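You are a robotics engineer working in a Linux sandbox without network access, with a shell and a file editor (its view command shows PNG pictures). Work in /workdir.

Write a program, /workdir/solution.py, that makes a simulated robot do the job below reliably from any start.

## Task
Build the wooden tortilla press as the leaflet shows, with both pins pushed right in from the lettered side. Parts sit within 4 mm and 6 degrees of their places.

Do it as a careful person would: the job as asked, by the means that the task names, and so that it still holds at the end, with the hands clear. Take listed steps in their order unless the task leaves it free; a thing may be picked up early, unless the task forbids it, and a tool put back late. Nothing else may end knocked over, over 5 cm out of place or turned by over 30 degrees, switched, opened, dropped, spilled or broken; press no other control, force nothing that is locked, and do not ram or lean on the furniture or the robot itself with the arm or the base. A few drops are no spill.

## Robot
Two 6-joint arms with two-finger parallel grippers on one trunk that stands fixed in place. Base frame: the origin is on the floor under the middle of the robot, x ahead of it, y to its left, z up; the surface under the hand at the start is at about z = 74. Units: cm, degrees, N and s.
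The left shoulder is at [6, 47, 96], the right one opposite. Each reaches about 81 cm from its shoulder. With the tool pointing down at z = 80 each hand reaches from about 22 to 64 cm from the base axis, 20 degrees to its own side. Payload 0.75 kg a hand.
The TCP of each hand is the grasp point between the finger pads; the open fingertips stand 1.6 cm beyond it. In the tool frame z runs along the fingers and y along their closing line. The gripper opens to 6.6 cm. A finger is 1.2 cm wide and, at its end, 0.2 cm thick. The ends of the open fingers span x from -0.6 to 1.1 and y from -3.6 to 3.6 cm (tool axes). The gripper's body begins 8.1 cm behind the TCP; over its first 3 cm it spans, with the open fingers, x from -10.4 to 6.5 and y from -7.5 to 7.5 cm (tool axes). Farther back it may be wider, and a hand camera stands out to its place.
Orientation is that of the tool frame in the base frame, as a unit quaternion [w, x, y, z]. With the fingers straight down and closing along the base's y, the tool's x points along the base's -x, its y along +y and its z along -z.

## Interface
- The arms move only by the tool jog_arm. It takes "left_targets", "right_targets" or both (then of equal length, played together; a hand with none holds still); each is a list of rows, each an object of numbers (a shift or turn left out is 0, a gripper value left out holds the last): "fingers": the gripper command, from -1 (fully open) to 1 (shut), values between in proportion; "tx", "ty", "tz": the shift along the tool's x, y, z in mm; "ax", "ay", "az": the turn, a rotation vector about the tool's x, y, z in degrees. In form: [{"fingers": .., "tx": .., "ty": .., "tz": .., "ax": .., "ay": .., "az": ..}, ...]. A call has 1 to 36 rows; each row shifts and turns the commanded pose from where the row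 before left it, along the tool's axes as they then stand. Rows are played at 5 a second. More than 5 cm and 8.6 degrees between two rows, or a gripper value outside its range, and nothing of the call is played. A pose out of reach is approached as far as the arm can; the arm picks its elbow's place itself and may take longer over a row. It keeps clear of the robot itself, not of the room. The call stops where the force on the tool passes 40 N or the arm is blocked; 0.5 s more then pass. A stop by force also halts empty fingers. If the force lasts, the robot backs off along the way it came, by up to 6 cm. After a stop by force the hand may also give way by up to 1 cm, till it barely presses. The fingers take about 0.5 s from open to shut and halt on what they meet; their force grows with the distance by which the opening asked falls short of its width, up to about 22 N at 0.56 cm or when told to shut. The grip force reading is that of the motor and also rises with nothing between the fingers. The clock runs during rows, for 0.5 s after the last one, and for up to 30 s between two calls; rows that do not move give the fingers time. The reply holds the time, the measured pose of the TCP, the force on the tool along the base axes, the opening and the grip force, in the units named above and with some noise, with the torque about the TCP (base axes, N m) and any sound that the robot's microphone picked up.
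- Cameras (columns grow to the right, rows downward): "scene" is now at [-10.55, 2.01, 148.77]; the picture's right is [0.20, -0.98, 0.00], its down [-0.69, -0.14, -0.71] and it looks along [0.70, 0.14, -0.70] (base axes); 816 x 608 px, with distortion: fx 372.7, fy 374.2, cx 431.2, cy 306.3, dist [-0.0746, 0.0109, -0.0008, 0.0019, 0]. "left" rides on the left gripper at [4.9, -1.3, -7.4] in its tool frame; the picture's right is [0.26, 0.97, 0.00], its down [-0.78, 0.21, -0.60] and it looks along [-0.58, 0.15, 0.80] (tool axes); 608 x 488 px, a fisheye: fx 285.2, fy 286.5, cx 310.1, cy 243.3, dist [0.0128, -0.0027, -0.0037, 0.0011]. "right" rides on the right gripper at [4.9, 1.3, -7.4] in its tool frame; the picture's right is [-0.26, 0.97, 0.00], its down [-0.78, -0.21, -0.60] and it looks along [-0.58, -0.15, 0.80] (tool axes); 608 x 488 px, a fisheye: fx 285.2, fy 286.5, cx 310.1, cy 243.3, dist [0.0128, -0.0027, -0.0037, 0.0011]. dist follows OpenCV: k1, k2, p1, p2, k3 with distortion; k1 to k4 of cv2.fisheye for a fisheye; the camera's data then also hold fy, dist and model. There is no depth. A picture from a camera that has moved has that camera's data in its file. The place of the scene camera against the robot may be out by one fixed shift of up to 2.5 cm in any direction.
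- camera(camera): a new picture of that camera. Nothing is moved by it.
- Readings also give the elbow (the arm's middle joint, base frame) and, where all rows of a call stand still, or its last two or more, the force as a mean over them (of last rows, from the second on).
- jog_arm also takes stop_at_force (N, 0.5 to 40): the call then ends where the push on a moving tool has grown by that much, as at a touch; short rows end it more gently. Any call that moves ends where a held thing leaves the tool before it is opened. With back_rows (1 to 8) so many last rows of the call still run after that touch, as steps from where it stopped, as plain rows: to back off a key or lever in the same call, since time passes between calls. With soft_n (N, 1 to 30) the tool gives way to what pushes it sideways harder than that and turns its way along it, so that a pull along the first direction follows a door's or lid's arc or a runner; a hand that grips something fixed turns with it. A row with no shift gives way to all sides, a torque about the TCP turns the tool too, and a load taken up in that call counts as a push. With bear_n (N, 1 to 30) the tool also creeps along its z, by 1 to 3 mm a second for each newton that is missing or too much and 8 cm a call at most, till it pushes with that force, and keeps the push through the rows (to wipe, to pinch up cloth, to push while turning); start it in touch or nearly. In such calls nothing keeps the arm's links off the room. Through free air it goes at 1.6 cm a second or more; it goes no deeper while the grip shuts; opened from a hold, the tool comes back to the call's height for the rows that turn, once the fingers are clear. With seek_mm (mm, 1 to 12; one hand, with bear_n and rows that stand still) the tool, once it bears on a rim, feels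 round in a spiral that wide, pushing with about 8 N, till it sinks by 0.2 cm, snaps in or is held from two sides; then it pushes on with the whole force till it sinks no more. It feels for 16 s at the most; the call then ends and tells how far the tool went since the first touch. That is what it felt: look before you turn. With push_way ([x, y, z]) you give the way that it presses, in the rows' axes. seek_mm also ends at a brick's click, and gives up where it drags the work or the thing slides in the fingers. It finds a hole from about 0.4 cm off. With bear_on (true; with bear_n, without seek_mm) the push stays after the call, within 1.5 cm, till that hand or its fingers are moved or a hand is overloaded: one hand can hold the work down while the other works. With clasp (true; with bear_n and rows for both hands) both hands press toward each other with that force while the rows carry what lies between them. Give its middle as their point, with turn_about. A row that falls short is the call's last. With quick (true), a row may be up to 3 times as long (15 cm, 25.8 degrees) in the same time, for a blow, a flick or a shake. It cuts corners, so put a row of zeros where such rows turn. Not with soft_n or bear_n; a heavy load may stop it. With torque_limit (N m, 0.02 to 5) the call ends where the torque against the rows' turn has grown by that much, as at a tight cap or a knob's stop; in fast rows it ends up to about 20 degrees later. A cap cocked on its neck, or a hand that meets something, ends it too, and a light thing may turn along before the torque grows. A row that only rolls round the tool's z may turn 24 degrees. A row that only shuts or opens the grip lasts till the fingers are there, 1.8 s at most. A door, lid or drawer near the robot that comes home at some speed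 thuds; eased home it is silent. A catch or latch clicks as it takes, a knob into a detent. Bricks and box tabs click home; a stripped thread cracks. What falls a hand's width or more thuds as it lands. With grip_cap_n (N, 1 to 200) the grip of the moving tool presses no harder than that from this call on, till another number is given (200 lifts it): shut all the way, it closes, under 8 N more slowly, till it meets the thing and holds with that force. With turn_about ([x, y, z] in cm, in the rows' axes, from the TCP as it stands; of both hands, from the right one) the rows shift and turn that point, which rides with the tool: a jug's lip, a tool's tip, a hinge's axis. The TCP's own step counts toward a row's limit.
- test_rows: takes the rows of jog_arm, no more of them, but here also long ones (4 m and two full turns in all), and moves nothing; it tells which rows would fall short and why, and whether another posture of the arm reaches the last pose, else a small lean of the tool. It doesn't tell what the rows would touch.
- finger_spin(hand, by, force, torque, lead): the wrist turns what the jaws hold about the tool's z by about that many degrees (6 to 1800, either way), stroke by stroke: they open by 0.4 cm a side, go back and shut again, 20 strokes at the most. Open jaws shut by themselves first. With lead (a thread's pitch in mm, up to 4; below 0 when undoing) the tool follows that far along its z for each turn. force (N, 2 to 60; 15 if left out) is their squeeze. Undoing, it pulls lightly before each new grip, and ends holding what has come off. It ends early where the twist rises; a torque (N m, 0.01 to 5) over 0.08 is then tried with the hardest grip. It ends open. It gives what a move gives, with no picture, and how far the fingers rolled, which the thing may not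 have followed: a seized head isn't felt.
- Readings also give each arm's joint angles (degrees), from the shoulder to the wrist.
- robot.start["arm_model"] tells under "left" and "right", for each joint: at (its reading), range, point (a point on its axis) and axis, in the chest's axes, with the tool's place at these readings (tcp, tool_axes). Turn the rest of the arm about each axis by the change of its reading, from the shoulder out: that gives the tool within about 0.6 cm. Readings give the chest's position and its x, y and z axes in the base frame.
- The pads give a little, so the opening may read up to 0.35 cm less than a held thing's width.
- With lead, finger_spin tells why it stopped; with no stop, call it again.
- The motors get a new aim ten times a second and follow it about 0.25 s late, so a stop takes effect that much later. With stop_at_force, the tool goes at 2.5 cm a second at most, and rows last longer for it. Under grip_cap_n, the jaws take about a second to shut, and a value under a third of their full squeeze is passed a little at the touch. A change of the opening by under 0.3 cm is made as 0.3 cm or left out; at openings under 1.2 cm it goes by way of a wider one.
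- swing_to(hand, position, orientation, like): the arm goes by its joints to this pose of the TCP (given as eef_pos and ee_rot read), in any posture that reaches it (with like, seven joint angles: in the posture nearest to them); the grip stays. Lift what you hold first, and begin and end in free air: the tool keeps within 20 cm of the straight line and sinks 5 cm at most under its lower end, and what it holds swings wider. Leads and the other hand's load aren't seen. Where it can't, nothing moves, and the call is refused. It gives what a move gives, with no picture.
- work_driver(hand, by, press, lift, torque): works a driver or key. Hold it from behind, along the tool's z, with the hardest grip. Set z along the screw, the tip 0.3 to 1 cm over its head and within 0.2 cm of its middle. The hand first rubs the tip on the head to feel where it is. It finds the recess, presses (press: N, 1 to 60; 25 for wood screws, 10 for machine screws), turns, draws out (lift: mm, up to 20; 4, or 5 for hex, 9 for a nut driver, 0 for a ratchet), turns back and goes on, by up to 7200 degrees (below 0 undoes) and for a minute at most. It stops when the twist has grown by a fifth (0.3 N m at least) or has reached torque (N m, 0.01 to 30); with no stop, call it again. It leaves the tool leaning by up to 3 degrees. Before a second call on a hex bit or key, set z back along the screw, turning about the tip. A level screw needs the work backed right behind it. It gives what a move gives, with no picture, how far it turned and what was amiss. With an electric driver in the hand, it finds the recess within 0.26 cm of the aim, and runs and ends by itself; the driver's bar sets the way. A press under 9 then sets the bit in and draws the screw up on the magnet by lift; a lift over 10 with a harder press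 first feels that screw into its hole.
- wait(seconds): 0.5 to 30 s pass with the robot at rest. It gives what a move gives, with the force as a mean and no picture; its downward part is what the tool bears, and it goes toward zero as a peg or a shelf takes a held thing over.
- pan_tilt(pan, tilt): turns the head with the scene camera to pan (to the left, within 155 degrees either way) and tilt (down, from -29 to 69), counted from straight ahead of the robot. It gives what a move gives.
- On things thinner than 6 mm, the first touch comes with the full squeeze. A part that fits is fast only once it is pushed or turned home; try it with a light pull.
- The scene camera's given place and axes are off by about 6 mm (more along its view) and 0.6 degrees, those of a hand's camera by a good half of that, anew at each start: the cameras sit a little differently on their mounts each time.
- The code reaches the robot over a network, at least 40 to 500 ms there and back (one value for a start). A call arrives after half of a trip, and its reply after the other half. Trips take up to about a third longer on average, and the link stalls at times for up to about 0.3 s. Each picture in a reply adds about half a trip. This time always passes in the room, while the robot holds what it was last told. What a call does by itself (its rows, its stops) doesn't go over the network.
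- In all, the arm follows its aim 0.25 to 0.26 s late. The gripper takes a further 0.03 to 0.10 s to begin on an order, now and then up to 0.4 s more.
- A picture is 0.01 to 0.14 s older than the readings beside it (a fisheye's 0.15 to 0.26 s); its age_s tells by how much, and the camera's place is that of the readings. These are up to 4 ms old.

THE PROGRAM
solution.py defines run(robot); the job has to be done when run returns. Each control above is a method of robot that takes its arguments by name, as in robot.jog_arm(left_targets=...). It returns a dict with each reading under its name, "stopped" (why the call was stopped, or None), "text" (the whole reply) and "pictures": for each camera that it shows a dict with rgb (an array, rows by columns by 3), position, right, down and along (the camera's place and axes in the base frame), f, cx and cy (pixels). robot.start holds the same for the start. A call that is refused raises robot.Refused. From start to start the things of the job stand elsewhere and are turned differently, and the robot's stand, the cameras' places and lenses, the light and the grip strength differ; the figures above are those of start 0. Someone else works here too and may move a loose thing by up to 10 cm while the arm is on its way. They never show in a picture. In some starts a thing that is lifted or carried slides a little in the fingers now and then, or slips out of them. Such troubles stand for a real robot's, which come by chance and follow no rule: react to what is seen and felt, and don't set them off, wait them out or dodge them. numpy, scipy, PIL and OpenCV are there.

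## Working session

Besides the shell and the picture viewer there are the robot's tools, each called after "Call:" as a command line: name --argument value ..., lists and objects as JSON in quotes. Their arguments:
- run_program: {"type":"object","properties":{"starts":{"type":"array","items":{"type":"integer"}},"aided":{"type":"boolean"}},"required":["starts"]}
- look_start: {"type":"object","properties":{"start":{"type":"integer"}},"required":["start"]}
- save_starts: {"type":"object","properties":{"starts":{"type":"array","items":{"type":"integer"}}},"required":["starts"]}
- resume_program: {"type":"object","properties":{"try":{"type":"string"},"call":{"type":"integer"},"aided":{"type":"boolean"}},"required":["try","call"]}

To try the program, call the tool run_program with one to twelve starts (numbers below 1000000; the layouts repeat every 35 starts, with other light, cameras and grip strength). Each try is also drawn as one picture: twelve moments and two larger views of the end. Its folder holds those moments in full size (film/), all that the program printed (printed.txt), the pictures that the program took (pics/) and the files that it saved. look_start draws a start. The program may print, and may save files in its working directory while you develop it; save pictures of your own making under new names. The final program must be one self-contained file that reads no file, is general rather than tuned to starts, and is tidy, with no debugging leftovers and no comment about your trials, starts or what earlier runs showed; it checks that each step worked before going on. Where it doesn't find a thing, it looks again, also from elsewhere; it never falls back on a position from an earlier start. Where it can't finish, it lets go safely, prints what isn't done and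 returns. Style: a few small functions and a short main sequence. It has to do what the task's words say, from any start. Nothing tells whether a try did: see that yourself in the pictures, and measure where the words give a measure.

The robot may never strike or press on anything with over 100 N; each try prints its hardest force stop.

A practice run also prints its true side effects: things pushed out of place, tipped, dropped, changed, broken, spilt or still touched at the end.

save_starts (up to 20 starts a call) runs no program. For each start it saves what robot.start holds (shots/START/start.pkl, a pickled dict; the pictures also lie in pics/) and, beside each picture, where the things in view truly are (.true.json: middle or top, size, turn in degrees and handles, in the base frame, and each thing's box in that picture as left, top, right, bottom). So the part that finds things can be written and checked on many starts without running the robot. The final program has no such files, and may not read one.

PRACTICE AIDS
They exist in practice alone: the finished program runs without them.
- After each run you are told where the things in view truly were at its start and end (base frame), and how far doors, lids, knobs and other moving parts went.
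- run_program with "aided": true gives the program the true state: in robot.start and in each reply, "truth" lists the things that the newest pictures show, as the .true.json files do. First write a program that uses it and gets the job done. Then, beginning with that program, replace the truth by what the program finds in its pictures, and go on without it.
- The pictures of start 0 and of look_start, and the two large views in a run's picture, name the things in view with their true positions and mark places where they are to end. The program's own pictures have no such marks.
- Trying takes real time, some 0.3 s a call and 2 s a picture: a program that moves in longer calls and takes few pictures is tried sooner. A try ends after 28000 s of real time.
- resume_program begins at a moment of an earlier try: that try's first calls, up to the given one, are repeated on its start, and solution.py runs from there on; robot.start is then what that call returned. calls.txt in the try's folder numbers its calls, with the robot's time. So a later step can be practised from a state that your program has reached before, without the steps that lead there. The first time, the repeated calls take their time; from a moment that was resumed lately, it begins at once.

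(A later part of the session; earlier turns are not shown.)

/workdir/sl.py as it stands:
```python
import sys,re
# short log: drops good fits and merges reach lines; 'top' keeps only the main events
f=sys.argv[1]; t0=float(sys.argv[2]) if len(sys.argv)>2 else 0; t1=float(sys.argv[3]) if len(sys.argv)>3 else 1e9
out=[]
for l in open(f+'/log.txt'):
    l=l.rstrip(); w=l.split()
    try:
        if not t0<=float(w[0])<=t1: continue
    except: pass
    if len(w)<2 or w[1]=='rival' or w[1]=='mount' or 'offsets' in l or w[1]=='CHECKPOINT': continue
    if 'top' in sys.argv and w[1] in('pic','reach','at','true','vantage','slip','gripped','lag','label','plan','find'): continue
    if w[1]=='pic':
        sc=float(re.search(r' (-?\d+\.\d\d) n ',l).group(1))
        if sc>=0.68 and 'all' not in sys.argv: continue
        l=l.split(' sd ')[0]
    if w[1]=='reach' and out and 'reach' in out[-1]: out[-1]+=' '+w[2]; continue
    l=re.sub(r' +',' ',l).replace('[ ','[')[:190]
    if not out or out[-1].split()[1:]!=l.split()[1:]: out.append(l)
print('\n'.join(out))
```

Call:
run_program --starts '[1,3,6,8,11,13,16,18,21,24,27,31]' --aided true

```text
start 1: the program ran to its end; ended at 1314 s after 649 calls; force stops 0; side effects: press pin on the floor; picture: runs/026_start1/film.png
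truly, at the start (base frame, cm): wooden press base middle [44.5, -7.0, 75.4], turned -100.0 degrees; short wooden post middle [44.5, 13.1, 77.6], turned 62.0 degrees; short wooden post middle [37.5, 31.0, 77.6], turned 41.0 degrees; tall wooden post middle [29.7, -0.7, 79.0], turned -53.0 degrees; tall wooden post middle [34.0, -38.5, 79.0], turned -70.0 degrees; wooden press plate middle [59.4, 21.4, 76.6], turned -98.0 degrees; wooden press lever middle [62.5, -24.1, 75.3], turned 98.0 degrees; wooden pin middle [45.6, -28.8, 76.2], turned -92.0 degrees; wooden pin middle [45.3, -35.2, 76.2], turned -92.0 degrees; pin rest middle [45.6, -32.1, 75.0], turned -92.0 degrees
truly, at the end (base frame, cm): wooden press base middle [39.6, 3.6, 75.4], turned -84.0 degrees; short wooden post middle [41.7, 13.9, 78.8], turned 96.0 degrees; short wooden post middle [35.4, 13.1, 78.8], turned -84.0 degrees; tall wooden post middle [37.6, -6.5, 80.2], turned -84.0 degrees; tall wooden post middle [43.8, -5.8, 80.2], turned -83.0 degrees; wooden press plate middle [39.5, 5.4, 79.4], turned -84.0 degrees; wooden press lever middle [39.3, 5.1, 83.3], turned -84.0 degrees; wooden pin middle [37.9, 13.5, 80.4], turned -83.0 degrees; pin rest middle [45.6, -32.0, 75.0], turned -92.0 degrees; husk tamale middle [38.0, -88.8, 76.8], turned -90.0 degrees
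test drop
test drop
the plate is not where it was
test drop
test drop
the pin can't be moved to a better place
the pin can't be moved to a better place
the pin can't be moved to a better place
the pin can't be moved to a better place
the pin can't be moved to a better place
Not done: pin 2

start 3: the program ran to its end; ended at 266 s after 123 calls; force stops 0; side effects: none; picture: runs/026_start3/film.png
truly, at the start (base frame, cm): wooden press base middle [50.2, -11.1, 75.4], turned -114.0 degrees; short wooden post middle [47.0, 10.4, 77.6], turned 58.0 degrees; short wooden post middle [53.0, 14.0, 77.6], turned 152.0 degrees; tall wooden post middle [40.2, -41.5, 79.0], turned 120.0 degrees; tall wooden post middle [33.8, -12.8, 79.0], turned 156.0 degrees; wooden press plate middle [53.4, 33.1, 76.6], turned -91.0 degrees; wooden press lever middle [69.6, -28.1, 75.3], turned -89.0 degrees; wooden pin middle [53.8, -35.0, 76.2], turned -66.0 degrees; wooden pin middle [56.4, -40.8, 76.2], turned -66.0 degrees; pin rest middle [55.2, -37.9, 75.0], turned -66.0 degrees
truly, at the end (base frame, cm): wooden press base middle [40.3, 2.9, 75.4], turned -84.0 degrees; short wooden post middle [41.8, 24.3, 75.6], turned -87.0 degrees; short wooden post middle [53.0, 14.0, 77.6], turned 152.0 degrees; tall wooden post middle [40.2, -41.5, 79.0], turned 120.0 degrees; tall wooden post middle [62.0, -24.8, 79.0], turned 35.0 degrees; wooden press plate middle [53.4, 33.1, 76.6], turned -91.0 degrees; wooden press lever middle [69.6, -28.1, 75.3], turned -89.0 degrees; wooden pin middle [53.8, -35.0, 76.2], turned -66.0 degrees; wooden pin middle [56.4, -40.8, 76.2], turned -66.0 degrees; pin rest middle [55.2, -37.9, 75.0], turned -66.0 degrees
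test drop
the short post can't be moved to a better place
the short post can't be moved to a better place
the short post can't be moved to a better place
the short post can't be moved to a better place
the short post can't be moved to a better place
Not done: short post 1, short post 2, tall post 1, tall post 2, plate, pin 1, lever, pin 2

start 6: the program ran to its end; ended at 583 s after 331 calls; force stops 0; side effects: none; picture: runs/026_start6/film.png
truly, at the start (base frame, cm): wooden press base middle [51.9, -14.7, 75.4], turned 0.0 degrees; short wooden post middle [40.9, 6.0, 77.6], turned -128.0 degrees; short wooden post middle [45.1, 22.1, 77.6], turned 116.0 degrees; tall wooden post middle [35.2, -44.4, 79.0], turned -102.0 degrees; tall wooden post middle [48.4, -37.3, 79.0], turned -129.0 degrees; wooden press plate middle [59.6, 21.1, 76.6], turned 103.0 degrees; wooden press lever middle [61.3, -47.1, 75.3], turned 165.0 degrees; wooden pin middle [59.2, -27.2, 76.2], turned -91.0 degrees; wooden pin middle [59.1, -33.6, 76.2], turned -91.0 degrees; pin rest middle [59.3, -30.5, 75.0], turned -91.0 degrees
truly, at the end (base frame, cm): wooden press base middle [39.9, -2.2, 75.4], turned -74.0 degrees; short wooden post middle [34.1, 6.8, 78.8], turned 105.0 degrees; short wooden post middle [40.3, 8.1, 78.8], turned 105.0 degrees; tall wooden post middle [39.5, -12.6, 80.2], turned -74.0 degrees; tall wooden post middle [45.6, -10.8, 80.2], turned -74.0 degrees; wooden press plate middle [50.9, 4.3, 78.6], turned -102.0 degrees; wooden press lever middle [61.3, -47.1, 75.3], turned 165.0 degrees; wooden pin middle [59.2, -27.2, 76.2], turned -91.0 degrees; wooden pin middle [59.1, -33.6, 76.2], turned -91.0 degrees
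test drop
the tall post lies otherwise than it seemed
test drop
the plate can't be moved to a better place
the plate can't be moved to a better place
the plate can't be moved to a better place
the plate can't be moved to a better place
the plate can't be moved to a better place
Not done: plate, pin 1, lever, pin 2

start 8: the program ran to its end; ended at 1337 s after 739 calls; force stops 0; side effects: press pin on the floor; picture: runs/026_start8/film.png
truly, at the start (base frame, cm): wooden press base middle [58.6, 5.6, 75.4], turned 154.0 degrees; short wooden post middle [35.5, 7.5, 77.6], turned 62.0 degrees; short wooden post middle [38.2, 32.6, 77.6], turned 62.0 degrees; tall wooden post middle [35.8, -37.9, 79.0], turned 139.0 degrees; tall wooden post middle [35.4, -30.7, 79.0], turned 43.0 degrees; wooden press plate middle [54.8, 35.8, 76.6], turned -56.0 degrees; wooden press lever middle [64.5, -23.2, 75.3], turned -89.0 degrees; wooden pin middle [47.0, -17.2, 76.2], turned -56.0 degrees; wooden pin middle [50.5, -22.5, 76.2], turned -56.0 degrees; pin rest middle [48.9, -19.8, 75.0], turned -56.0 degrees
truly, at the end (base frame, cm): wooden press base middle [42.5, 5.0, 75.4], turned -89.0 degrees; short wooden post middle [45.6, 14.9, 78.9], turned -90.0 degrees; short wooden post middle [39.3, 14.8, 78.8], turned -89.0 degrees; tall wooden post middle [45.8, -4.8, 80.2], turned -90.0 degrees; tall wooden post middle [39.5, -4.9, 80.2], turned 91.0 degrees; wooden press plate middle [42.5, 6.7, 79.4], turned -90.0 degrees; wooden press lever middle [42.5, 6.5, 83.3], turned -89.0 degrees; wooden pin middle [41.8, 14.9, 80.4], turned -89.0 degrees; wooden pin middle [19.8, 25.8, 0.9], turned 61.0 degrees; husk tamale middle [43.0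, -83.8, 76.8], turned -90.0 degrees
test drop
the right arm was stopped: stopped in row 23 (right hand): the held thing left the tool; the commanded pose is now the measured one
tall post 1 sticks
the right arm was stopped: stopped in row 7 (right hand): the held thing left the tool; the commanded pose is now the measured one
test drop
the plate is not where it was
test drop
test drop
the pin can't be moved to a better place
the pin can't be moved to a better place
the pin can't be moved to a better place
the pin can't be moved to a better place
the pin can't be moved to a better place
Not done: pin 2

start 11: the program ran to its end; ended at 1251 s after 683 calls; force stops 0; side effects: press pin on the floor; picture: runs/026_start11/film.png
truly, at the start (base frame, cm): wooden press base middle [46.6, 4.8, 75.4], turned 176.0 degrees; short wooden post middle [40.3, 35.1, 77.6], turned 51.0 degrees; short wooden post middle [35.8, 42.9, 77.6], turned -61.0 degrees; tall wooden post middle [49.0, -9.7, 79.0], turned 93.0 degrees; tall wooden post middle [53.7, -16.5, 79.0], turned -137.0 degrees; wooden press plate middle [61.8, 32.4, 76.6], turned 68.0 degrees; wooden press lever middle [66.2, -23.3, 75.3], turned 96.0 degrees; wooden pin middle [42.3, -19.2, 76.2], turned -101.0 degrees; wooden pin middle [41.1, -25.5, 76.2], turned -101.0 degrees; pin rest middle [41.8, -22.5, 75.0], turned -101.0 degrees
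truly, at the end (base frame, cm): wooden press base middle [40.5, 4.8, 75.4], turned -94.0 degrees; short wooden post middle [38.1, 14.8, 78.8], turned -94.0 degrees; short wooden post middle [44.4, 14.3, 78.9], turned -94.0 degrees; tall wooden post middle [43.0, -5.3, 80.2], turned -94.0 degrees; tall wooden post middle [36.7, -4.9, 80.2], turned -94.0 degrees; wooden press plate middle [40.8, 6.5, 79.4], turned -94.0 degrees; wooden press lever middle [40.6, 6.3, 83.3], turned -94.0 degrees; wooden pin middle [40.6, 14.6, 80.4], turned -94.0 degrees; husk tamale middle [43.0, -83.8, 76.8], turned -90.0 degrees
test drop
the plate is not where it was
test drop
the plate lies otherwise than it seemed
test drop
the pin is not where it was
the pin is not where it was
the pin is not where it was
test drop
the pin can't be moved to a better place
the pin can't be moved to a better place
the pin can't be moved to a better place
the pin can't be moved to a better place
the pin can't be moved to a better place
Not done: pin 2

start 13: the program ran to its end; ended at 1867 s after 845 calls; force stops 0; side effects: none; picture: runs/026_start13/film.png
truly, at the start (base frame, cm): wooden press base middle [45.3, -2.8, 75.4], turned 96.0 degrees; short wooden post middle [37.7, 30.4, 77.6], turned 53.0 degrees; short wooden post middle [36.8, 20.4, 77.6], turned -144.0 degrees; tall wooden post middle [37.6, -22.7, 79.0], turned -18.0 degrees; tall wooden post middle [58.1, -26.9, 79.0], turned -159.0 degrees; wooden press plate middle [53.8, 26.4, 76.6], turned 20.0 degrees; wooden press lever middle [76.4, -37.4, 75.3], turned 146.0 degrees; wooden pin middle [46.6, -35.3, 76.2], turned -113.0 degrees; wooden pin middle [44.1, -41.2, 76.2], turned -113.0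 degrees; pin rest middle [45.5, -38.4, 75.0], turned -113.0 degrees
truly, at the end (base frame, cm): wooden press base middle [41.3, 3.3, 75.4], turned -101.0 degrees; short wooden post middle [46.3, 12.4, 78.9], turned -101.0 degrees; short wooden post middle [40.1, 13.5, 78.8], turned 79.0 degrees; tall wooden post middle [42.5, -7.0, 80.2], turned 79.0 degrees; tall wooden post middle [36.3, -5.8, 80.2], turned -101.0 degrees; wooden press plate middle [41.8, 4.9, 79.4], turned -101.0 degrees; wooden press lever middle [20.1, 7.5, 5.9], turned 102.0 degrees; wooden pin middle [46.6, 0.3, 81.1], turned -124.0 degrees; wooden pin middle [42.5, 13.0, 80.5], turned -100.0 degrees; pin rest middle [45.5, -38.3, 75.0], turned -113.0 degrees
the base is not where it was
the base is not where it was
test drop
test drop
test drop
the pin is not where it was
test drop
the lever can't be moved to a better place
the lever can't be moved to a better place
the lever is not where it was
the lever is not where it was
the lever can't be moved to a better place
the lever can't be moved to a better place
the lever is not where it was
the lever can't be moved to a better place
Not done: lever, pin 2

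start 16: the program ran to its end; ended at 522 s after 286 calls; force stops 0; side effects: none; picture: runs/026_start16/film.png
truly, at the start (base frame, cm): wooden press base middle [35.2, 1.9, 75.4], turned -82.0 degrees; short wooden post middle [39.8, 38.2, 77.6], turned 149.0 degrees; short wooden post middle [47.6, 20.1, 77.6], turned 95.0 degrees; tall wooden post middle [57.7, 0.9, 79.0], turned -88.0 degrees; tall wooden post middle [48.6, -12.1, 79.0], turned -8.0 degrees; wooden press plate middle [55.8, 47.4, 76.6], turned -112.0 degrees; wooden press lever middle [68.1, -32.9, 75.3], turned 96.0 degrees; wooden pin middle [48.3, -19.8, 76.2], turned -108.0 degrees; wooden pin middle [46.3, -25.8, 76.2], turned -108.0 degrees; pin rest middle [47.4, -22.9, 75.0], turned -108.0 degrees
truly, at the end (base frame, cm): wooden press base middle [41.4, 4.3, 75.4], turned -82.0 degrees; short wooden post middle [43.1, 14.7, 78.8], turned 98.0 degrees; short wooden post middle [37.0, 13.5, 78.8], turned -82.0 degrees; tall wooden post middle [39.7, -5.9, 80.2], turned 98.0 degrees; tall wooden post middle [46.0, -5.0, 80.2], turned 98.0 degrees; wooden press plate middle [53.3, 11.2, 78.5], turned -94.0 degrees; wooden press lever middle [68.1, -32.9, 75.3], turned 96.0 degrees; wooden pin middle [48.3, -19.8, 76.2], turned -108.0 degrees; wooden pin middle [46.3, -25.8, 76.2], turned -108.0 degrees; husk tamale middle [38.0, -78.8, 76.8], turned -90.0 degrees; husk tamale middle [38.0, -86.6, 76.8], turned -90.0 degrees
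test drop
test drop
the plate can't be moved to a better place
the plate can't be moved to a better place
the plate can't be moved to a better place
the plate can't be moved to a better place
the plate can't be moved to a better place
Not done: plate, pin 1, lever, pin 2

start 18: the program ran to its end; ended at 656 s after 322 calls; force stops 0; side effects: none; picture: runs/026_start18/film.png
truly, at the start (base frame, cm): wooden press base middle [54.3, 7.8, 75.4], turned 170.0 degrees; short wooden post middle [42.1, 23.7, 77.6], turned 178.0 degrees; short wooden post middle [59.1, 49.1, 77.6], turned 135.0 degrees; tall wooden post middle [41.6, -7.7, 79.0], turned -69.0 degrees; tall wooden post middle [58.9, -8.3, 79.0], turned 45.0 degrees; wooden press plate middle [68.7, 33.6, 76.6], turned 179.0 degrees; wooden press lever middle [65.2, -34.9, 75.3], turned -170.0 degrees; wooden pin middle [51.0, -17.2, 76.2], turned -89.0 degrees; wooden pin middle [51.1, -23.6, 76.2], turned -89.0 degrees; pin rest middle [51.2, -20.5, 75.0], turned -89.0 degrees
truly, at the end (base frame, cm): wooden press base middle [44.3, 3.3, 75.4], turned -87.0 degrees; short wooden post middle [40.6, 13.0, 78.8], turned 93.0 degrees; short wooden post middle [46.8, 13.2, 78.8], turned -87.0 degrees; tall wooden post middle [48.0, -6.4, 80.2], turned -87.0 degrees; tall wooden post middle [41.7, -6.8, 80.2], turned 94.0 degrees; wooden press plate middle [54.8, 14.6, 80.7], turned -86.0 degrees; wooden press lever middle [65.2, -34.9, 75.3], turned -170.0 degrees; wooden pin middle [51.0, -17.2, 76.2], turned -89.0 degrees; wooden pin middle [51.1, -23.6, 76.2], turned -89.0 degrees; husk tamale middle [48.0, -78.8, 76.8], turned -90.0 degrees
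test drop
test drop
the plate can't be moved to a better place
the plate can't be moved to a better place
the plate can't be moved to a better place
the plate can't be moved to a better place
the plate can't be moved to a better place
Not done: plate, pin 1, lever, pin 2

start 21: the program ran to its end; ended at 102 s after 45 calls; force stops 0; side effects: none; picture: runs/026_start21/film.png
truly, at the start (base frame, cm): wooden press base middle [46.3, 5.9, 75.4], turned 32.0 degrees; short wooden post middle [65.1, 13.4, 77.6], turned 127.0 degrees; short wooden post middle [44.7, 28.8, 77.6], turned -80.0 degrees; tall wooden post middle [41.0, -12.3, 79.0], turned -134.0 degrees; tall wooden post middle [59.5, -13.5, 79.0], turned 81.0 degrees; wooden press plate middle [62.1, 36.0, 76.6], turned -165.0 degrees; wooden press lever middle [68.1, -19.7, 75.3], turned 97.0 degrees; wooden pin middle [42.5, -21.1, 76.2], turned -100.0 degrees; wooden pin middle [41.4, -27.5, 76.2], turned -100.0 degrees; pin rest middle [42.1, -24.4, 75.0], turned -100.0 degrees
truly, at the end (base frame, cm): wooden press base middle [54.9, 0.9, 75.4], turned 32.0 degrees; short wooden post middle [65.1, 13.4, 77.6], turned 127.0 degrees; short wooden post middle [44.7, 28.8, 77.6], turned -80.0 degrees; tall wooden post middle [41.0, -12.3, 79.0], turned -134.0 degrees; tall wooden post middle [59.5, -13.5, 79.0], turned 81.0 degrees; wooden press plate middle [62.1, 36.0, 76.6], turned -165.0 degrees; wooden press lever middle [68.1, -19.7, 75.3], turned 97.0 degrees; wooden pin middle [42.5, -21.1, 76.2], turned -100.0 degrees; wooden pin middle [41.4, -27.5, 76.2], turned -100.0 degrees; husk tamale middle [43.0, -83.8, 76.8], turned -90.0 degrees; pin rest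 middle [42.1, -24.4, 75.0], turned -100.0 degrees
the base is not where it was
the tall post can't be moved to a better place
the tall post can't be moved to a better place
the tall post can't be moved to a better place
the tall post can't be moved to a better place
the tall post can't be moved to a better place
Not done: short post 1, short post 2, tall post 1, tall post 2, plate, pin 1, lever, pin 2

start 24: the program ran to its end; ended at 1392 s after 753 calls; force stops 0; side effects: none; picture: runs/026_start24/film.png
truly, at the start (base frame, cm): wooden press base middle [41.0, -3.5, 75.4], turned 86.0 degrees; short wooden post middle [52.1, 17.9, 77.6], turned 156.0 degrees; short wooden post middle [60.3, 10.2, 77.6], turned -166.0 degrees; tall wooden post middle [49.9, -38.2, 79.0], turned 176.0 degrees; tall wooden post middle [58.9, -7.4, 79.0], turned -50.0 degrees; wooden press plate middle [51.4, 34.5, 76.6], turned -134.0 degrees; wooden press lever middle [71.8, -26.7, 75.3], turned -60.0 degrees; wooden pin middle [50.1, -22.4, 76.2], turned -79.0 degrees; wooden pin middle [51.3, -28.7, 76.2], turned -79.0 degrees; pin rest middle [50.9, -25.6, 75.0], turned -79.0 degrees
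truly, at the end (base frame, cm): wooden press base middle [41.4, 5.0, 75.4], turned -78.0 degrees; short wooden post middle [42.4, 15.3, 78.8], turned -78.0 degrees; short wooden post middle [36.3, 13.9, 78.8], turned -78.0 degrees; tall wooden post middle [46.5, -3.9, 80.2], turned -78.0 degrees; tall wooden post middle [40.4, -5.3, 80.2], turned -78.0 degrees; wooden press plate middle [41.0, 6.6, 79.4], turned -78.0 degrees; wooden press lever middle [41.2, 6.5, 83.3], turned -78.0 degrees; wooden pin middle [20.8, 2.9, 5.4], turned 88.0 degrees; wooden pin middle [38.8, 14.5, 80.4], turned -77.0 degrees; husk tamale middle [43.0, -83.8, 76.8], turned -90.0 degrees
test drop
test drop
the plate is not where it was
test drop
test drop
the lever is not where it was
the lever is not where it was
the pin can't be moved to a better place
the pin can't be moved to a better place
the pin can't be moved to a better place
the pin can't be moved to a better place
the pin can't be moved to a better place
Not done: pin 2

start 27: the program ran to its end; ended at 574 s after 299 calls; force stops 0; side effects: none; picture: runs/026_start27/film.png
truly, at the start (base frame, cm): wooden press base middle [51.8, 8.6, 75.4], turned 80.0 degrees; short wooden post middle [42.5, 27.3, 77.6], turned -144.0 degrees; short wooden post middle [63.6, 26.2, 77.6], turned -158.0 degrees; tall wooden post middle [43.3, -16.6, 79.0], turned 45.0 degrees; tall wooden post middle [34.9, 11.2, 79.0], turned 145.0 degrees; wooden press plate middle [47.9, 46.9, 76.6], turned 93.0 degrees; wooden press lever middle [47.4, -25.5, 75.3], turned -4.0 degrees; wooden pin middle [53.0, -9.7, 76.2], turned -91.0 degrees; wooden pin middle [52.9, -16.1, 76.2], turned -91.0 degrees; pin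 rest middle [53.1, -13.0, 75.0], turned -91.0 degrees
truly, at the end (base frame, cm): wooden press base middle [39.4, 6.5, 75.4], turned -85.0 degrees; short wooden post middle [41.7, 16.6, 78.8], turned 95.0 degrees; short wooden post middle [35.4, 16.0, 78.8], turned 95.0 degrees; tall wooden post middle [43.4, -3.1, 80.2], turned 95.0 degrees; tall wooden post middle [37.1, -3.6, 80.2], turned 95.0 degrees; wooden press plate middle [51.2, 10.9, 78.6], turned -101.0 degrees; wooden press lever middle [47.4, -25.5, 75.3], turned -4.0 degrees; wooden pin middle [53.0, -9.7, 76.2], turned -91.0 degrees; wooden pin middle [52.9, -16.1, 76.2], turned -91.0 degrees; husk tamale middle [43.0, -73.8, 76.8], turned -90.0 degrees; husk tamale middle [43.0, -81.6, 76.8], turned -90.0 degrees
test drop
test drop
the plate can't be moved to a better place
the plate can't be moved to a better place
the plate can't be moved to a better place
the plate can't be moved to a better place
the plate can't be moved to a better place
Not done: plate, pin 1, lever, pin 2

start 31: the program ran to its end; ended at 1483 s after 729 calls; force stops 0; side effects: none; picture: runs/026_start31/film.png
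truly, at the start (base frame, cm): wooden press base middle [44.8, 4.1, 75.4], turned 89.0 degrees; short wooden post middle [31.1, 8.3, 77.6], turned 123.0 degrees; short wooden post middle [34.9, 24.5, 77.6], turned -3.0 degrees; tall wooden post middle [35.7, -13.8, 79.0], turned 50.0 degrees; tall wooden post middle [40.3, -35.9, 79.0], turned 44.0 degrees; wooden press plate middle [54.9, 32.6, 76.6], turned -26.0 degrees; wooden press lever middle [59.9, -9.3, 75.3], turned 93.0 degrees; wooden pin middle [47.1, -17.9, 76.2], turned -125.0 degrees; wooden pin middle [43.4, -23.1, 76.2], turned -125.0 degrees; pin rest middle [45.3, -20.7, 75.0], turned -125.0 degrees
truly, at the end (base frame, cm): wooden press base middle [40.8, 6.1, 75.4], turned -75.0 degrees; short wooden post middle [35.3, 14.8, 78.8], turned -75.0 degrees; short wooden post middle [41.3, 16.5, 78.8], turned -74.0 degrees; tall wooden post middle [46.4, -2.6, 80.2], turned 104.0 degrees; tall wooden post middle [40.3, -4.2, 80.2], turned 105.0 degrees; wooden press plate middle [40.5, 7.7, 79.4], turned -75.0 degrees; wooden press lever middle [56.8, -3.2, 75.9], turned 65.0 degrees; wooden pin middle [29.7, -45.2, 75.9], turned -106.0 degrees; wooden pin middle [37.8, 15.5, 80.4], turned -74.0 degrees; pin rest middle [33.8, -49.2, 75.0], turned -97.0 degrees; husk tamale middle [38.0, -78.8, 76.8], turned -90.0 degrees; husk tamale middle [38.0, -86.6, 76.8], turned -90.0 degrees
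test drop
test drop
test drop
test drop
the lever is not where it was
the lever is not where it was
the lever is not where it was
the lever is not where it was
the lever is not where it was
Not done: lever, pin 2
```

```bash
cd /workdir && rm tmp/drop; python3 sl.py runs/026_start21 | tail -50; echo; python3 sl.py runs/026_start3 top | tail -22; grep -E "find" runs/026_start3/log.txt | tail -5
```

```text
 0.0 left mount 0.93 [-0.32 -0.07 0.09 -0.03 -0.01 0.01]
 0.0 right mount 0.90 [0.13 0.07 -0.61 0.07 -0.01 -0.06]
 9.0 find base 0.94 next 0.43 at [46.4 3.5 75.4] up 1.0 yaw -148 err [0.08 -2.42 -0. -0.19]
 9.0 find leaflet 0.72 next 0.27 at [86.5 -3.4 87.3] up 1.0 yaw -2 err None
 9.0 find pin rest 0.82 next 0.56 at [41.7 -26.3 74.8] up 1.0 yaw -100 err [-0.43 -1.88 0.05 -0.17]
 9.0 find plate 0.93 next 0.80 at [62.1 33.6 76.6] up 1.0 yaw -166 err [0.01 -2.37 -0. -0.71]
 9.0 find lever 0.91 next 0.69 at [67.6 -21.8 75.3] up 1.0 yaw 97 err [-0.5 -2.1 -0. -0.22]
 9.0 find tall post 0.95 next 0.63 at [40.8 -14.3 79. ] up 1.0 yaw -134 err [-0.19 -2.03 0.05 0.38]
 9.0 find short post 0.94 next 0.78 at [64.9 11.1 77.6] up 1.0 yaw -54 err [-0.2 -2.32 0.05 -1.45]
 9.0 find pin 0.89 next 0.55 at [41.1 -29.6 76.2] up 1.0 yaw -10 err [-0.28 -2.12 -0. -0.03]
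 9.0 find tall post 0.77 next 0.68 at [62.5 -16.7 75.4] up -0.0 yaw 76 err [2.96 -3.16 -3.65 -5.26]
 9.0 find short post 0.92 next 0.75 at [44.8 26.5 77.7] up 1.0 yaw -77 err [0.12 -2.25 0.05 2.57]
 9.0 find pin 0.88 next 0.55 at [42.2 -23.3 76.2] up 1.0 yaw -10 err [-0.25 -2.25 -0. -0.02]
 9.0 vantage left [37.56 4.77 84.98 -0. -35. -0. ]
 24.9 vantage left [42.46 13.93 83.28 -12.04 -20.85 -59.16]
 32.1 pic 2 base 0.21 n 313 e [-0. 0.77 0.68 1.53 -1.16 0.03]
 32.1 pic 2 base 0.38 n 313 e [-2.28 4.63 0.7 1.69 -0.35 -1.03]
 32.1 TROUBLE the base is not where it was
 37.4 find base 0.94 next 0.47 at [54.8 0.1 75.4] up 1.0 yaw 31 err [-0.06 -0.76 -0. -0.75]
 37.4 vantage left [46.23 1.24 84.98 -0. -35. -0. ]
 46.9 vantage left [48.85 7.81 83.27 -9.03 -21.8 -44.38]
 52.7 label -1 -0.11 0.52
 52.7 pic 5 lever 0.67 n 202 e [-0.05 -0.2 -0.12 0.02 -0.25 0.59]
 52.7 pic 5 tall post 0.23 n 161 e [0.12 -0.02 -0.01 0.02 -0.17 0.06]
 52.7 pic 5 tall post 0.34 n 161 e [4.7 -0.02 0.35 0.13 11.18 -0.5 ]
 52.7 pic 5 tall post 0.33 n 161 e [0.7 0.09 2.95 0.26 38.54 -1.84]
 52.7 vantage left [55.92 8.95 84.98 -27.41 -27.41 -86.94]
 58.5 label -1 -0.30 0.37
 64.2 vantage right [45.44 -0.73 85.42 -0. -35. -0. ]
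 71.1 vantage right [51.05 -8.57 83.85 12.04 -20.85 59.16]
 77.6 pic 8 short post 0.67 n 131 e [0.25 -0.93 0.15 0.26 0.09 11.88]
 77.6 vantage right [53.99 -8.5 85.42 22.86 -29.8 72.51]
 88.4 label -1 -0.05 0.28
 88.4 find lever 0.91 next 0.78 at [68.6 -19.7 75.3] up 1.0 yaw 97 err [0.53 0.02 -0. 0.1 ]
 88.4 find tall post 0.75 next 0.69 at [63.4 -14.4 75.4] up -0.0 yaw 76 err [3.93 -0.9 -3.65 -5.08]
 88.4 TROUBLE the tall post can't be moved to a better place
 88.4 label -1 0.03 0.28
 88.4 TROUBLE the tall post can't be moved to a better place
 88.4 label -1 0.04 0.28
 88.4 TROUBLE the tall post can't be moved to a better place
 88.4 label -1 -0.02 0.28
 88.4 TROUBLE the tall post can't be moved to a better place
 88.4 label -1 -0.02 0.28
 88.4 TROUBLE the tall post can't be moved to a better place
 88.4 real s 143.46

   9.2   find pin 0.90 next 0.87 at [ 55.9 -34.1  76.2] up 1.0 yaw 24 err [ 2.12  0.86 -0.    0.08]
   9.2   find tall post 0.87 next 0.75 at [ 36.  -12.1  79. ] up 1.0 yaw -25 err [ 2.17  0.73  0.05 -1.26]
   9.2   find short post 0.92 next 0.68 at [55.1 14.8 77.6] up 1.0 yaw 150 err [ 2.05  0.84  0.05 -1.86]
   9.2   find pin 0.87 next 0.47 at [ 58.4 -40.   76.2] up 1.0 yaw 24 err [ 2.04  0.77 -0.   -0.06]
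 252.8   find short post 0.83 next 0.41 at [42.4 24.3 75.6] up 0.0 yaw 83 err [  0.59   0.03   0.   -10.13]Traceback (most recent call last):
  File "/workdir/sl.py", line 3, in <module>
    f=sys.argv[1]; t0=float(sys.argv[2]) if len(sys.argv)>2 else 0; t1=float(sys.argv[3]) if len(sys.argv)>3 else 1e9
                      ~~~~~^^^^^^^^^^^^^
ValueError: could not convert string to float: 'top'
```

View /workdir/runs/026_start21/film.png

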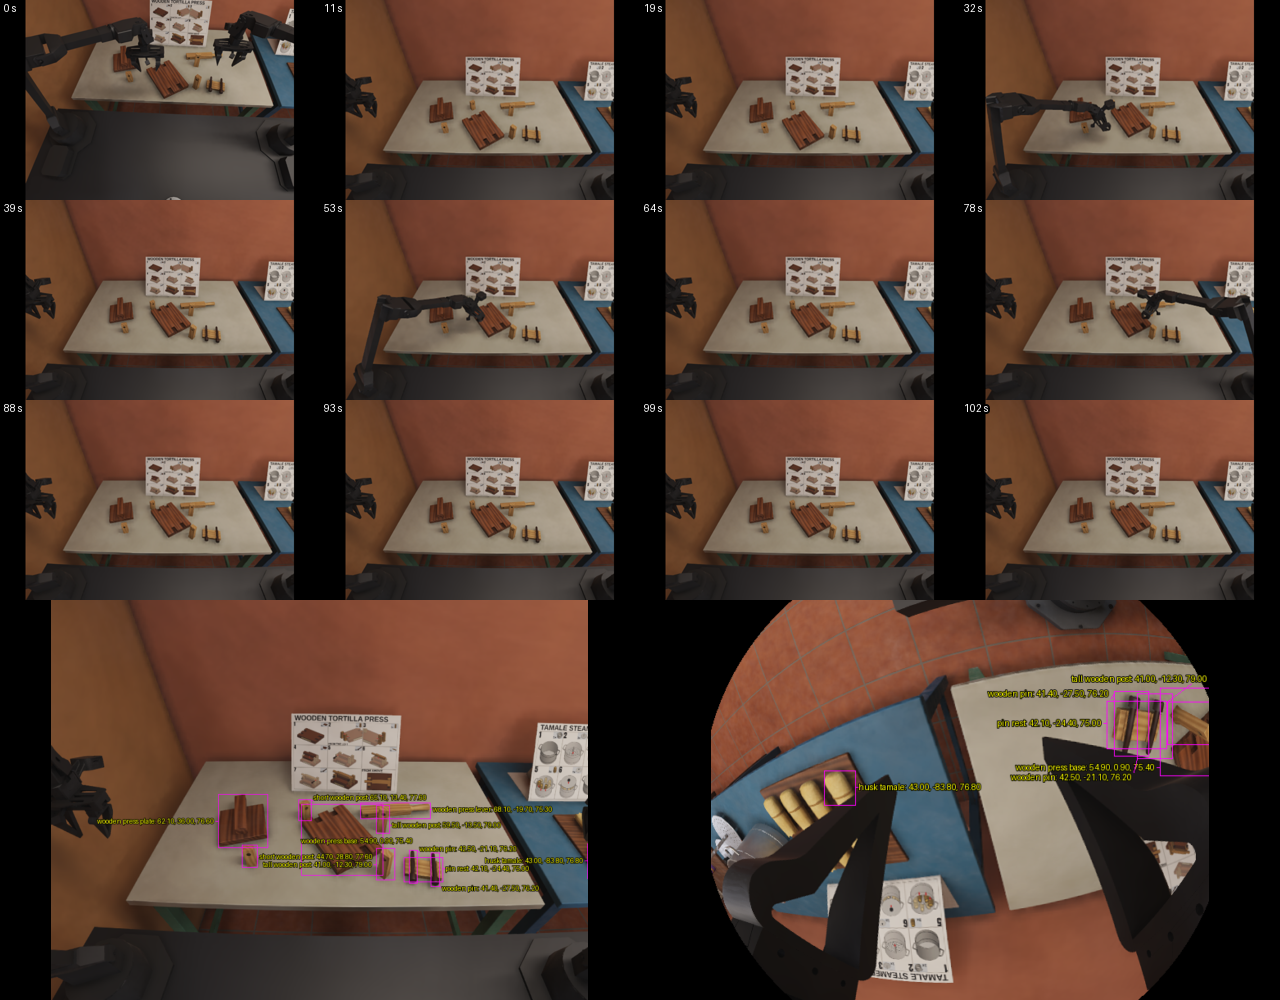

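```bash
cd /workdir && cat t67.py; python3 t67.py | tail -40
```

```text
import glob,re
n=0
for f in sorted(glob.glob('runs/0[12]*_start*/log.txt')):
    L=open(f).read().split('\n'); g=None; grips=0; out=[]
    for i,l in enumerate(L):
        w=l.split()
        if len(w)>2 and w[1] in('choose','hop','drag','poke','rake'): what=' '.join(w[1:5])[:24]; g=None; at=None
        if len(w)>2 and w[1]=='gripped': g=float(w[0]); grips+=1
        if len(w)>2 and w[1]=='at' and w[2]!='tap': at=re.search(r'\[(.*?)\]',l).group(1)
        if 'STOPPED' in l and 'left the tool' in l: out.append('%s grip#%d t=%s +%.1fs %s %s %s'%(what,grips,w[0],float(w[0])-g if g else -1,re.search(r'row \d+',l).group(0),at,'THUD' if 'thud' in L[i+1] else ''))
    if grips>3: n+=1; print(f.split('/')[1],grips,' || '.join(out))
022_start66 12 
022_start67 13 
022_start68 12 
022_start69 12 choose plate 0.43 left grip#8 t=445.6 +2.2s row 7 None 
022_start70 13 
023_start67 14 
023_start70 13 
023_start71 13 
023_start72 10 
023_start73 13 choose plate 0.54 left grip#8 t=416.4 +2.1s row 6 None 
023_start74 12 choose short post 2 grip#3 t=247.5 +5.6s row 10 None 
023_start75 11 
023_start76 11 
023_start77 12 
023_start78 13 choose plate 0.43 left grip#8 t=480.3 +2.4s row 7 None 
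023_start79 8 
024_start100 10 
024_start103 10 
024_start104 11 
024_start105 8 poke short post 1 grip#5 t=519.3 +-1.0s row 5 None 
024_start109 11 
024_start114 8 
024_start82 12 choose lever 1.02 right grip#10 t=713.9 +2.1s row 6 None 
024_start84 12 
024_start85 13 
024_start90 10 choose tall post 2 grip#8 t=466.0 +2.6s row 7 None  || choose plate 0.10 left grip#10 t=593.2 +9.8s row 28 None THUD
024_start97 12 choose lever 0.79 right grip#10 t=862.6 +2.4s row 7 None 
024_start98 15 
025_start90 4 
026_start1 18 
026_start11 16 
026_start13 13 
026_start16 9 
026_start18 11 
026_start24 18 
026_start27 8 
026_start3 4 
026_start31 16 
026_start6 10 
026_start8 22 choose tall post 1 grip#9 t=489.2 +8.3s row 23 None  || choose tall post 2 grip#13 t=714.5 +2.3s row 7 None 
```

```bash
cd /workdir && for s in 1 3 6 8 11 13 16 18 24 27 31; do echo "== $s"; grep -E "TESTDROP|TROUBLE|STOPPED|  find|hop|choose" runs/026_start$s/log.txt | awk '$1>12' | cut -c1-150 | uniq -f1 | head -40; done | cut -c1-135 | sed 's/  */ /g' | grep -v "choose" | head -170
```

```text
== 1
 69.7 hop short post left 0.12 inf [44.04 13.06] [44.04 25.06] [ 0.4 0. 6.2 0. -0. 0. ]
 127.5 hop tall post right 0.24 inf [29.26 -0.67] [ 29.26 -24.67] [ 0.4 0. 9. 0. -0. 0. ]
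 178.4 hop tall post right 0.05 inf [ 29.37 -24.77] [ 29.37 -28.77] [ 0.4 0. 9. 0. -0. 0. ]
 317.5 TESTDROP short post 0.61 16 27
 322.9 TROUBLE test drop
 333.4 find short post 0.93 next 0.64 at [42. 21.5 77.6] up 1.0 yaw -116 err [-0.63 0.19 0.05 -0. ]
 643.4 TESTDROP plate 0.77 18 24
 649.1 TROUBLE test drop
 661.3 find plate 0.72 next 0.66 at [46.1 8.1 83.6] up 0.8 yaw -81 err [ -4.41 -1.56 1.95 -11.41]
 679.0 find plate 0.59 next 0.57 at [45.5 11.2 83.5] up 0.8 yaw -72 err [-5. 1.48 1.88 -2.3 ]
 691.3 find plate 0.98 next 0.83 at [44.9 7.8 83.1] up 0.9 yaw -86 err [ -5.57 -1.95 1.53 -15.86]
 691.3 hop plate left 1.75 2.02 [44.01 6.74] [44.01 34.74] [ -0.98 0. 4.02 -68.88 0. 166.3 ]
 703.1 TROUBLE the plate is not where it was
 710.2 find plate 0.80 next 0.77 at [51.9 10. 79.8] up 0.9 yaw -71 err [ 1.37 0.3 -1.82 -0.98]
 710.2 hop plate left 2.13 inf [50.45 8.91] [50.45 32.91] [ -0.96 0. 3.99 -76.07 0. 163.14]
 922.1 TESTDROP pin 0.96 29 31
 929.9 TROUBLE test drop
 941.8 find pin 0.74 next 0.72 at [30.6 9.2 76.9] up 0.7 yaw -82 err [-14.69 44.42 0.74 -80.23]
 956.3 find pin 0.95 next 0.57 at [23.8 18.8 74.9] up 1.0 yaw 91 err [-21.5 53.97 -1.31 93.31]
1077.1 find pin 0.77 next 0.70 at [17.5 21.4 84.7] up 0.9 yaw 87 err [-17.77 8.28 4.28 80.45]
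1117.4 find pin 0.80 next 0.76 at [17.2 20.7 85.5] up 0.9 yaw 93 err [-20.72 7.19 5.13 85.6 ]
1168.9 find pin 0.76 next 0.75 at [20.2 25.4 78.1] up 0.6 yaw 79 err [-17.69 11.94 -2.3 72. ]
1196.7 TESTDROP lever 0.96 50 53
1209.8 TROUBLE test drop
1221.8 find lever 0.87 next 0.80 at [39.2 4.9 83.1] up 1.0 yaw -83 err [-0.11 0.15 -0.25 -0.26]
1300.0 TROUBLE the pin can't be moved to a better place
== 3
 62.6 hop short post left 0.20 inf [47.64 10.23] [39.64 26.23] [ -0.4 0. 6.17 -7.85 0. 179.83]
 114.9 hop tall post right 0.59 inf [ 34.29 -12.88] [ 62.29 -24.88] [ -0.39 0. 9.07 15.69 -0. 179.32]
 235.8 TESTDROP short post 0.89 30 34
 243.6 TROUBLE test drop
 252.8 find short post 0.83 next 0.41 at [42.4 24.3 75.6] up 0.0 yaw 83 err [ 0.59 0.03 0. -10.13]
 252.8 TROUBLE the short post can't be moved to a better place
== 6
 65.9 hop short post left 0.20 inf [41.16 5.88] [37.16 25.88] [ -0.4 0. 6.2 0. -0. 180. ]
 196.6 TESTDROP short post 0.71 21 30
 202.6 TROUBLE test drop
 211.7 find short post 0.93 next 0.42 at [39.3 15.2 77.7] up 1.0 yaw 117 err [0.16 0.11 0.05 0.62]
 211.7 hop short post left 0.13 9 [39.27 15.2 ] [39.27 27.2 ] [ 0. 0.4 6.2 0. -0. 90. ]
 371.5 TROUBLE the tall post lies otherwise than it seemed
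 543.2 TESTDROP plate 0.78 46 59
 555.0 TROUBLE test drop
 565.7 find plate 0.82 next 0.74 at [51.2 4.4 78.8] up 1.0 yaw -102 err [0.33 0.06 0.17 0.15]
 565.7 TROUBLE the plate can't be moved to a better place
== 8
 114.7 hop short post left 0.22 inf [35.14 7.51] [43.14 27.51] [ 0.4 0. 6.2 0. -0. 0. ]
 251.8 TESTDROP short post 0.69 24 36
 258.4 TROUBLE test drop
 267.4 find short post 0.88 next 0.37 at [40.2 25.9 75.6] up -0.0 yaw -12 err [ -0.42 -0.01 -0. -14.29]
 267.4 hop short post left 13.82 inf [42.74 23.3 ] [34.74 43.3 ] [ -0.7 0. 5.41 -142.8 0. 109.58]
 308.6 hop short post left 0.91 inf [34.75 43.25] [38.75 47.25] [ -0.54 0. 6.11 -0. -50. -0. ]
 489.2 STOPPED stopped in row 23 (right hand): the held thing left the tool; the commanded pose is now the measured one [0.1, 0.2, -0.2
 489.2 TROUBLE the right arm was stopped: stopped in row 23 (right hand): the held thing left the tool; the commanded pose is now the m
 498.7 find tall post 0.90 next 0.50 at [ 39.7 -14.9 75.4] up -0.0 yaw -44 err [-0.39 -0.15 0.05 0.63]
 498.7 hop tall post right 2.99 inf [ 43.24 -11.34] [ 43.24 -31.34] [ 0. 0.9 8.21 -58.11 58.11 75.73]
 615.2 TROUBLE tall post 1 sticks
 714.5 STOPPED stopped in row 7 (right hand): the held thing left the tool; the commanded pose is now the measured one [1.8, 1.1, 0.0]
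 714.5 TROUBLE the right arm was stopped: stopped in row 7 (right hand): the held thing left the tool; the commanded pose is now the me
 722.6 find tall post 0.95 next 0.78 at [ 36. -30. 79.1] up 1.0 yaw 49 err [-0.35 -0.18 0.05 5.74]
 795.5 TESTDROP plate 0.69 15 22
 800.3 TROUBLE test drop
 811.5 find plate 0.74 next 0.69 at [49.7 17.7 82.1] up 0.7 yaw -77 err [-3.03 -0.81 1.19 -3.33]
 827.8 find plate 0.49 next 0.49 at [50.4 13. 81.6] up 0.7 yaw -99 err [ -2.31 -5.46 0.73 -25.02]
 839.8 find plate 0.92 next 0.86 at [49.8 14.3 83.6] up 0.8 yaw -86 err [ -2.87 -4.19 2.71 -11.91]
 839.8 hop plate left 2.97 3.85 [48.44 12.15] [48.44 36.15] [ -1.01 0. 4.04 -61.56 0. 169.14]
 852.5 TROUBLE the plate is not where it was
 858.8 find plate 0.88 next 0.79 at [53. 18.7 80.5] up 0.8 yaw -73 err [ 0.25 0.23 -0.44 0.92]
 858.8 hop plate left 2.45 2.92 [51.88 16.67] [51.88 36.67] [ -1.01 0. 4.04 -61.56 0. 169.14]
1015.5 TESTDROP pin 0.89 25 29
1022.3 TROUBLE test drop
1034.0 find pin 0.80 next 0.71 at [33.5 11.2 75.5] up 1.0 yaw 90 err [-13.62 28.51 -0.66 56.1 ]
1236.9 TESTDROP lever 0.97 24 25
== 11
 62.1 find short post 0.84 next 0.71 at [35.9 43. 77.7] up 1.0 yaw 123 err [0.13 0.08 0.05 3.97]
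 62.1 hop tall post right 0.21 inf [49.36 -9.63] [ 53.36 -25.63] [ 0. 0.4 8.97 -3.93 3.93 89.94]
 208.7 TESTDROP short post 0.81 37 46
 218.4 TROUBLE test drop
 227.3 find short post 0.94 next 0.81 at [44.6 23.1 77.7] up 1.0 yaw 113 err [0.05 0.12 0.05 2.65]
 457.4 TROUBLE the plate is not where it was
 462.4 find plate 0.92 next 0.71 at [66.2 38. 76.6] up 1.0 yaw 68 err [ 0.19 0.11 -0. -0.21]
 525.9 TESTDROP plate 0.61 33 56
 534.2 TROUBLE test drop
 543.3 find plate 0.75 next 0.69 at [51.1 22.9 79.3] up 0.8 yaw -180 err [ 2.91 -0.26 -1.17 27.27]
 543.3 hop plate left 0.65 1.39 [48.03 21.76] [48.03 33.76] [ -1.08 0. 4.44 31.26 -0. 177.27]
 559.1 TROUBLE the plate lies otherwise than it seemed
 697.4 TESTDROP pin 0.56 16 29
 702.7 TROUBLE test drop
 714.3 find pin 0.78 next 0.77 at [37.9 10.7 82.4] up 0.9 yaw -78 err [ -4.35 29.91 6.18 -67.33]
 725.3 TROUBLE the pin is not where it was
 730.2 find pin 0.81 next 0.81 at [38.1 9.8 82.5] up 0.7 yaw -82 err [ -4.18 29.04 6.27 -71.31]
 741.4 TROUBLE the pin is not where it was
 746.4 find pin 0.77 next 0.76 at [42.7 7.7 81.9] up 0.7 yaw -69 err [ 0.36 26.87 5.72 -57.57]
 758.0 TROUBLE the pin is not where it was
 763.4 find pin 0.82 next 0.81 at [46.7 11.4 80.8] up 0.5 yaw 177 err [ 4.35 30.6 4.59 -172.13]
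 846.2 find pin 0.84 next 0.83 at [45.3 17.2 74.5] up 1.0 yaw 173 err [ 11.12 2.12 -5.66 176.11]
 858.1 find pin 0.66 next 0.63 at [48.1 10.8 78.8] up 1.0 yaw -95 err [ 13.94 -4.3 -1.37 -92.3 ]
 867.4 find pin 0.73 next 0.68 at [44.9 15.6 82.5] up 0.6 yaw 140 err [ 10.72 0.54 2.34 143.39]
 881.4 find pin 0.70 next 0.65 at [45.3 16.6 75.4] up 0.6 yaw -9 err [11.09 1.52 -4.78 -6.25]
 891.3 find pin 0.78 next 0.47 at [76.8 -8.9 76.2] up 1.0 yaw 114 err [ 42.58 -23.97 -4. 117.29]
1075.5 TESTDROP lever 0.76 40 53
== 13
 23.5 find tall post 0.28 next 0.27 at [43.6 -8.1 78.2] up -0.0 yaw 9 err [ 5.98 14.64 -0.85 26.83]
 28.9 find tall post 0.32 next 0.13 at [72.5 21.4 75.6] up -0.0 yaw -32 err [ 14.43 48.32 -3.4 -52.97]
 38.5 find tall post 0.92 next 0.73 at [ 58.1 -27.7 79.1] up 1.0 yaw 24 err [-0.02 -0.77 0.05 3.02]
 107.6 TROUBLE the base is not where it was
 112.9 find base 0.92 next 0.58 at [ 48.4 -11.5 75.4] up 1.0 yaw 95 err [-0.38 -0.71 0. -1.02]
 218.3 TROUBLE the base is not where it was
 228.9 find base 0.84 next 0.38 at [40.9 2.8 75.4] up 1.0 yaw -101 err [-0.3 -0.64 0. -0.04]
 253.7 TESTDROP short post 0.90 32 36
 261.6 TROUBLE test drop
 503.7 TESTDROP plate 0.92 53 58
 516.5 TROUBLE test drop
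 527.2 find plate 0.87 next 0.74 at [41.9 4.6 82.6] up 0.9 yaw -108 err [-0. -0.6 -0.31 0.16]
 736.3 TESTDROP pin 0.66 21 33
 742.0 TROUBLE test drop
 752.4 find pin 0.80 next 0.78 at [46.5 9.6 81. ] up 0.5 yaw -42 err [ 0.47 7.15 -0.27 -31.53]
 764.7 TROUBLE the pin is not where it was
 769.9 find pin 0.83 next 0.82 at [48.5 11.1 79.1] up 0.6 yaw -20 err [ 2.48 8.55 -2.19 -9.93]
 988.8 TESTDROP lever 0.92 66 73
1004.2 TROUBLE test drop
1015.4 find lever 0.69 next 0.66 at [38.7 4.1 85.5] up 1.0 yaw -107 err [ 18.55 -3.37 79.62 150.51]
1029.8 find lever 0.55 next 0.54 at [35.1 0.5 86.6] up 0.5 yaw -110 err [ 15.04 -6.96 80.7 147.7 ]
1040.5 find lever 0.83 next 0.70 at [41.8 10.2 84. ] up 1.0 yaw -95 err [ 21.75 2.66 78.12 163.09]
1053.5 find lever 0.55 next 0.51 at [35.8 7.5 83.1] up 0.8 yaw -105 err [ 15.75 -0.03 77.18 153.05]
1065.1 find lever 0.64 next 0.63 at [43.7 3.6 84.6] up 0.9 yaw -84 err [ 23.6 -3.87 78.7 174.09]
1065.1 find pin 0.86 next 0.77 at [ 44.3 -31.6 76.2] up 1.0 yaw 83 err [ -2.28 -31.86 -4.9 117.1 ]
1083.4 find lever 0.79 next 0.67 at [41.5 13.1 84.2] up 0.9 yaw -107 err [ 21.39 5.56 78.35 150.53]
1083.4 find pin 0.67 next 0.62 at [ 48.8 -33.8 76.2] up 0.7 yaw -1 err [ 2.19 -34.06 -4.88 33.2 ]
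1097.9 find pin 0.38 next 0.36 at [ 42.8 -38.1 75.9] up 0.7 yaw 51 err [ -3.76 -38.45 -5.17 84.94]
1110.9 find lever 0.61 next 0.60 at [32.2 11. 76.6] up 0.7 yaw -93 err None
== 16
 68.5 hop short post left 0.06 inf [47.7 20.52] [51.7 24.52] [ 0.4 0. 6.2 0. -0. 0. ]
 194.1 TESTDROP short post 0.59 8 15
 197.3 TROUBLE test drop
 206.1 find short post 0.93 next 0.80 at [42.8 26.4 77.7] up 1.0 yaw -65 err [-0.06 0.26 0.05 1.21]
 360.7 hop tall post left 2.78 4.42 [57.99 1.32] [ 33.99 -14.68] [ -0.26 0. 8.69 -76.07 0. 163.14]
 487.1 TESTDROP plate 0.79 21 27
 492.9 TROUBLE test drop
 503.9 find plate 0.86 next 0.71 at [53.1 11.1 79.3] up 1.0 yaw -92 err [-0.21 -0.05 0.76 2.05]
 503.9 TROUBLE the plate can't be moved to a better place
== 18
 69.0 hop tall post right 0.66 inf [41.88 -7.22] [ 41.88 -27.22] [ 0.4 0. 9. 0. -0. 0. ]
 300.7 TESTDROP short post 0.67 28 43
 308.4 TROUBLE test drop
 318.3 find short post 0.90 next 0.66 at [52.3 27.1 77.6] up 1.0 yaw -27 err [ 0.12 0.27 0.05 -1.98]
 620.0 TESTDROP plate 0.72 15 22
 625.0 TROUBLE test drop
 636.3 find plate 0.88 next 0.76 at [54.6 14.8 81.2] up 0.8 yaw -86 err [-0.18 0.17 0.45 0.32]
 636.3 TROUBLE the plate can't be moved to a better place
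== 24
 168.8 TESTDROP short post 0.80 12 16
 172.9 TROUBLE test drop
 182.4 find short post 0.76 next 0.47 at [39.7 27. 75.6] up 0.0 yaw 70 err [ 0.25 0.78 0. -22.23]
 182.4 hop short post left 1.62 inf [40.78 23.5 ] [36.78 39.5 ] [ -1. 0. 5.45 -90. 0. 155.88]
 288.1 hop short post left 0.79 1.29 [60.79 11. ] [56.79 19. ] [ 0. 0.33 5.97 -27.41 27.41 86.94]
 489.8 hop tall post right 0.61 inf [59.5 -6.52] [ 55.5 -14.52] [ -0. -0.35 9.2 -23.51 -23.51 -87.75]
 606.8 TESTDROP plate 0.69 18 27
 612.4 TROUBLE test drop
 623.6 find plate 0.77 next 0.74 at [47.4 9. 82.4] up 0.7 yaw -73 err [ -4.54 -1.07 3.62 -12.03]
 623.6 hop plate left 3.76 inf [46.12 6.3 ] [50.12 34.3 ] [ -0.98 0. 4.02 -68.88 0. 166.3 ]
 642.0 TROUBLE the plate is not where it was
 648.3 find plate 0.86 next 0.79 at [52.5 11. 78.6] up 1.0 yaw -61 err [ 0.57 0.94 -0.18 0.15]
 648.3 hop plate left 1.63 1.66 [52.43 9.38] [52.43 37.38] [ -1.03 0. 4.07 -54.13 0. 171.67]
 820.7 TESTDROP pin 0.77 21 28
 826.7 TROUBLE test drop
 838.5 find pin 0.78 next 0.69 at [31.6 9.9 76. ] up 0.7 yaw -68 err [-19.66 38.64 -0.19 -79.42]
1166.0 TESTDROP lever 0.72 22 31
1172.2 TROUBLE test drop
1183.4 find lever 0.86 next 0.60 at [54.2 2. 75.3] up 1.0 yaw -75 err [ 5.33 0.01 -5. -0.58]
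```

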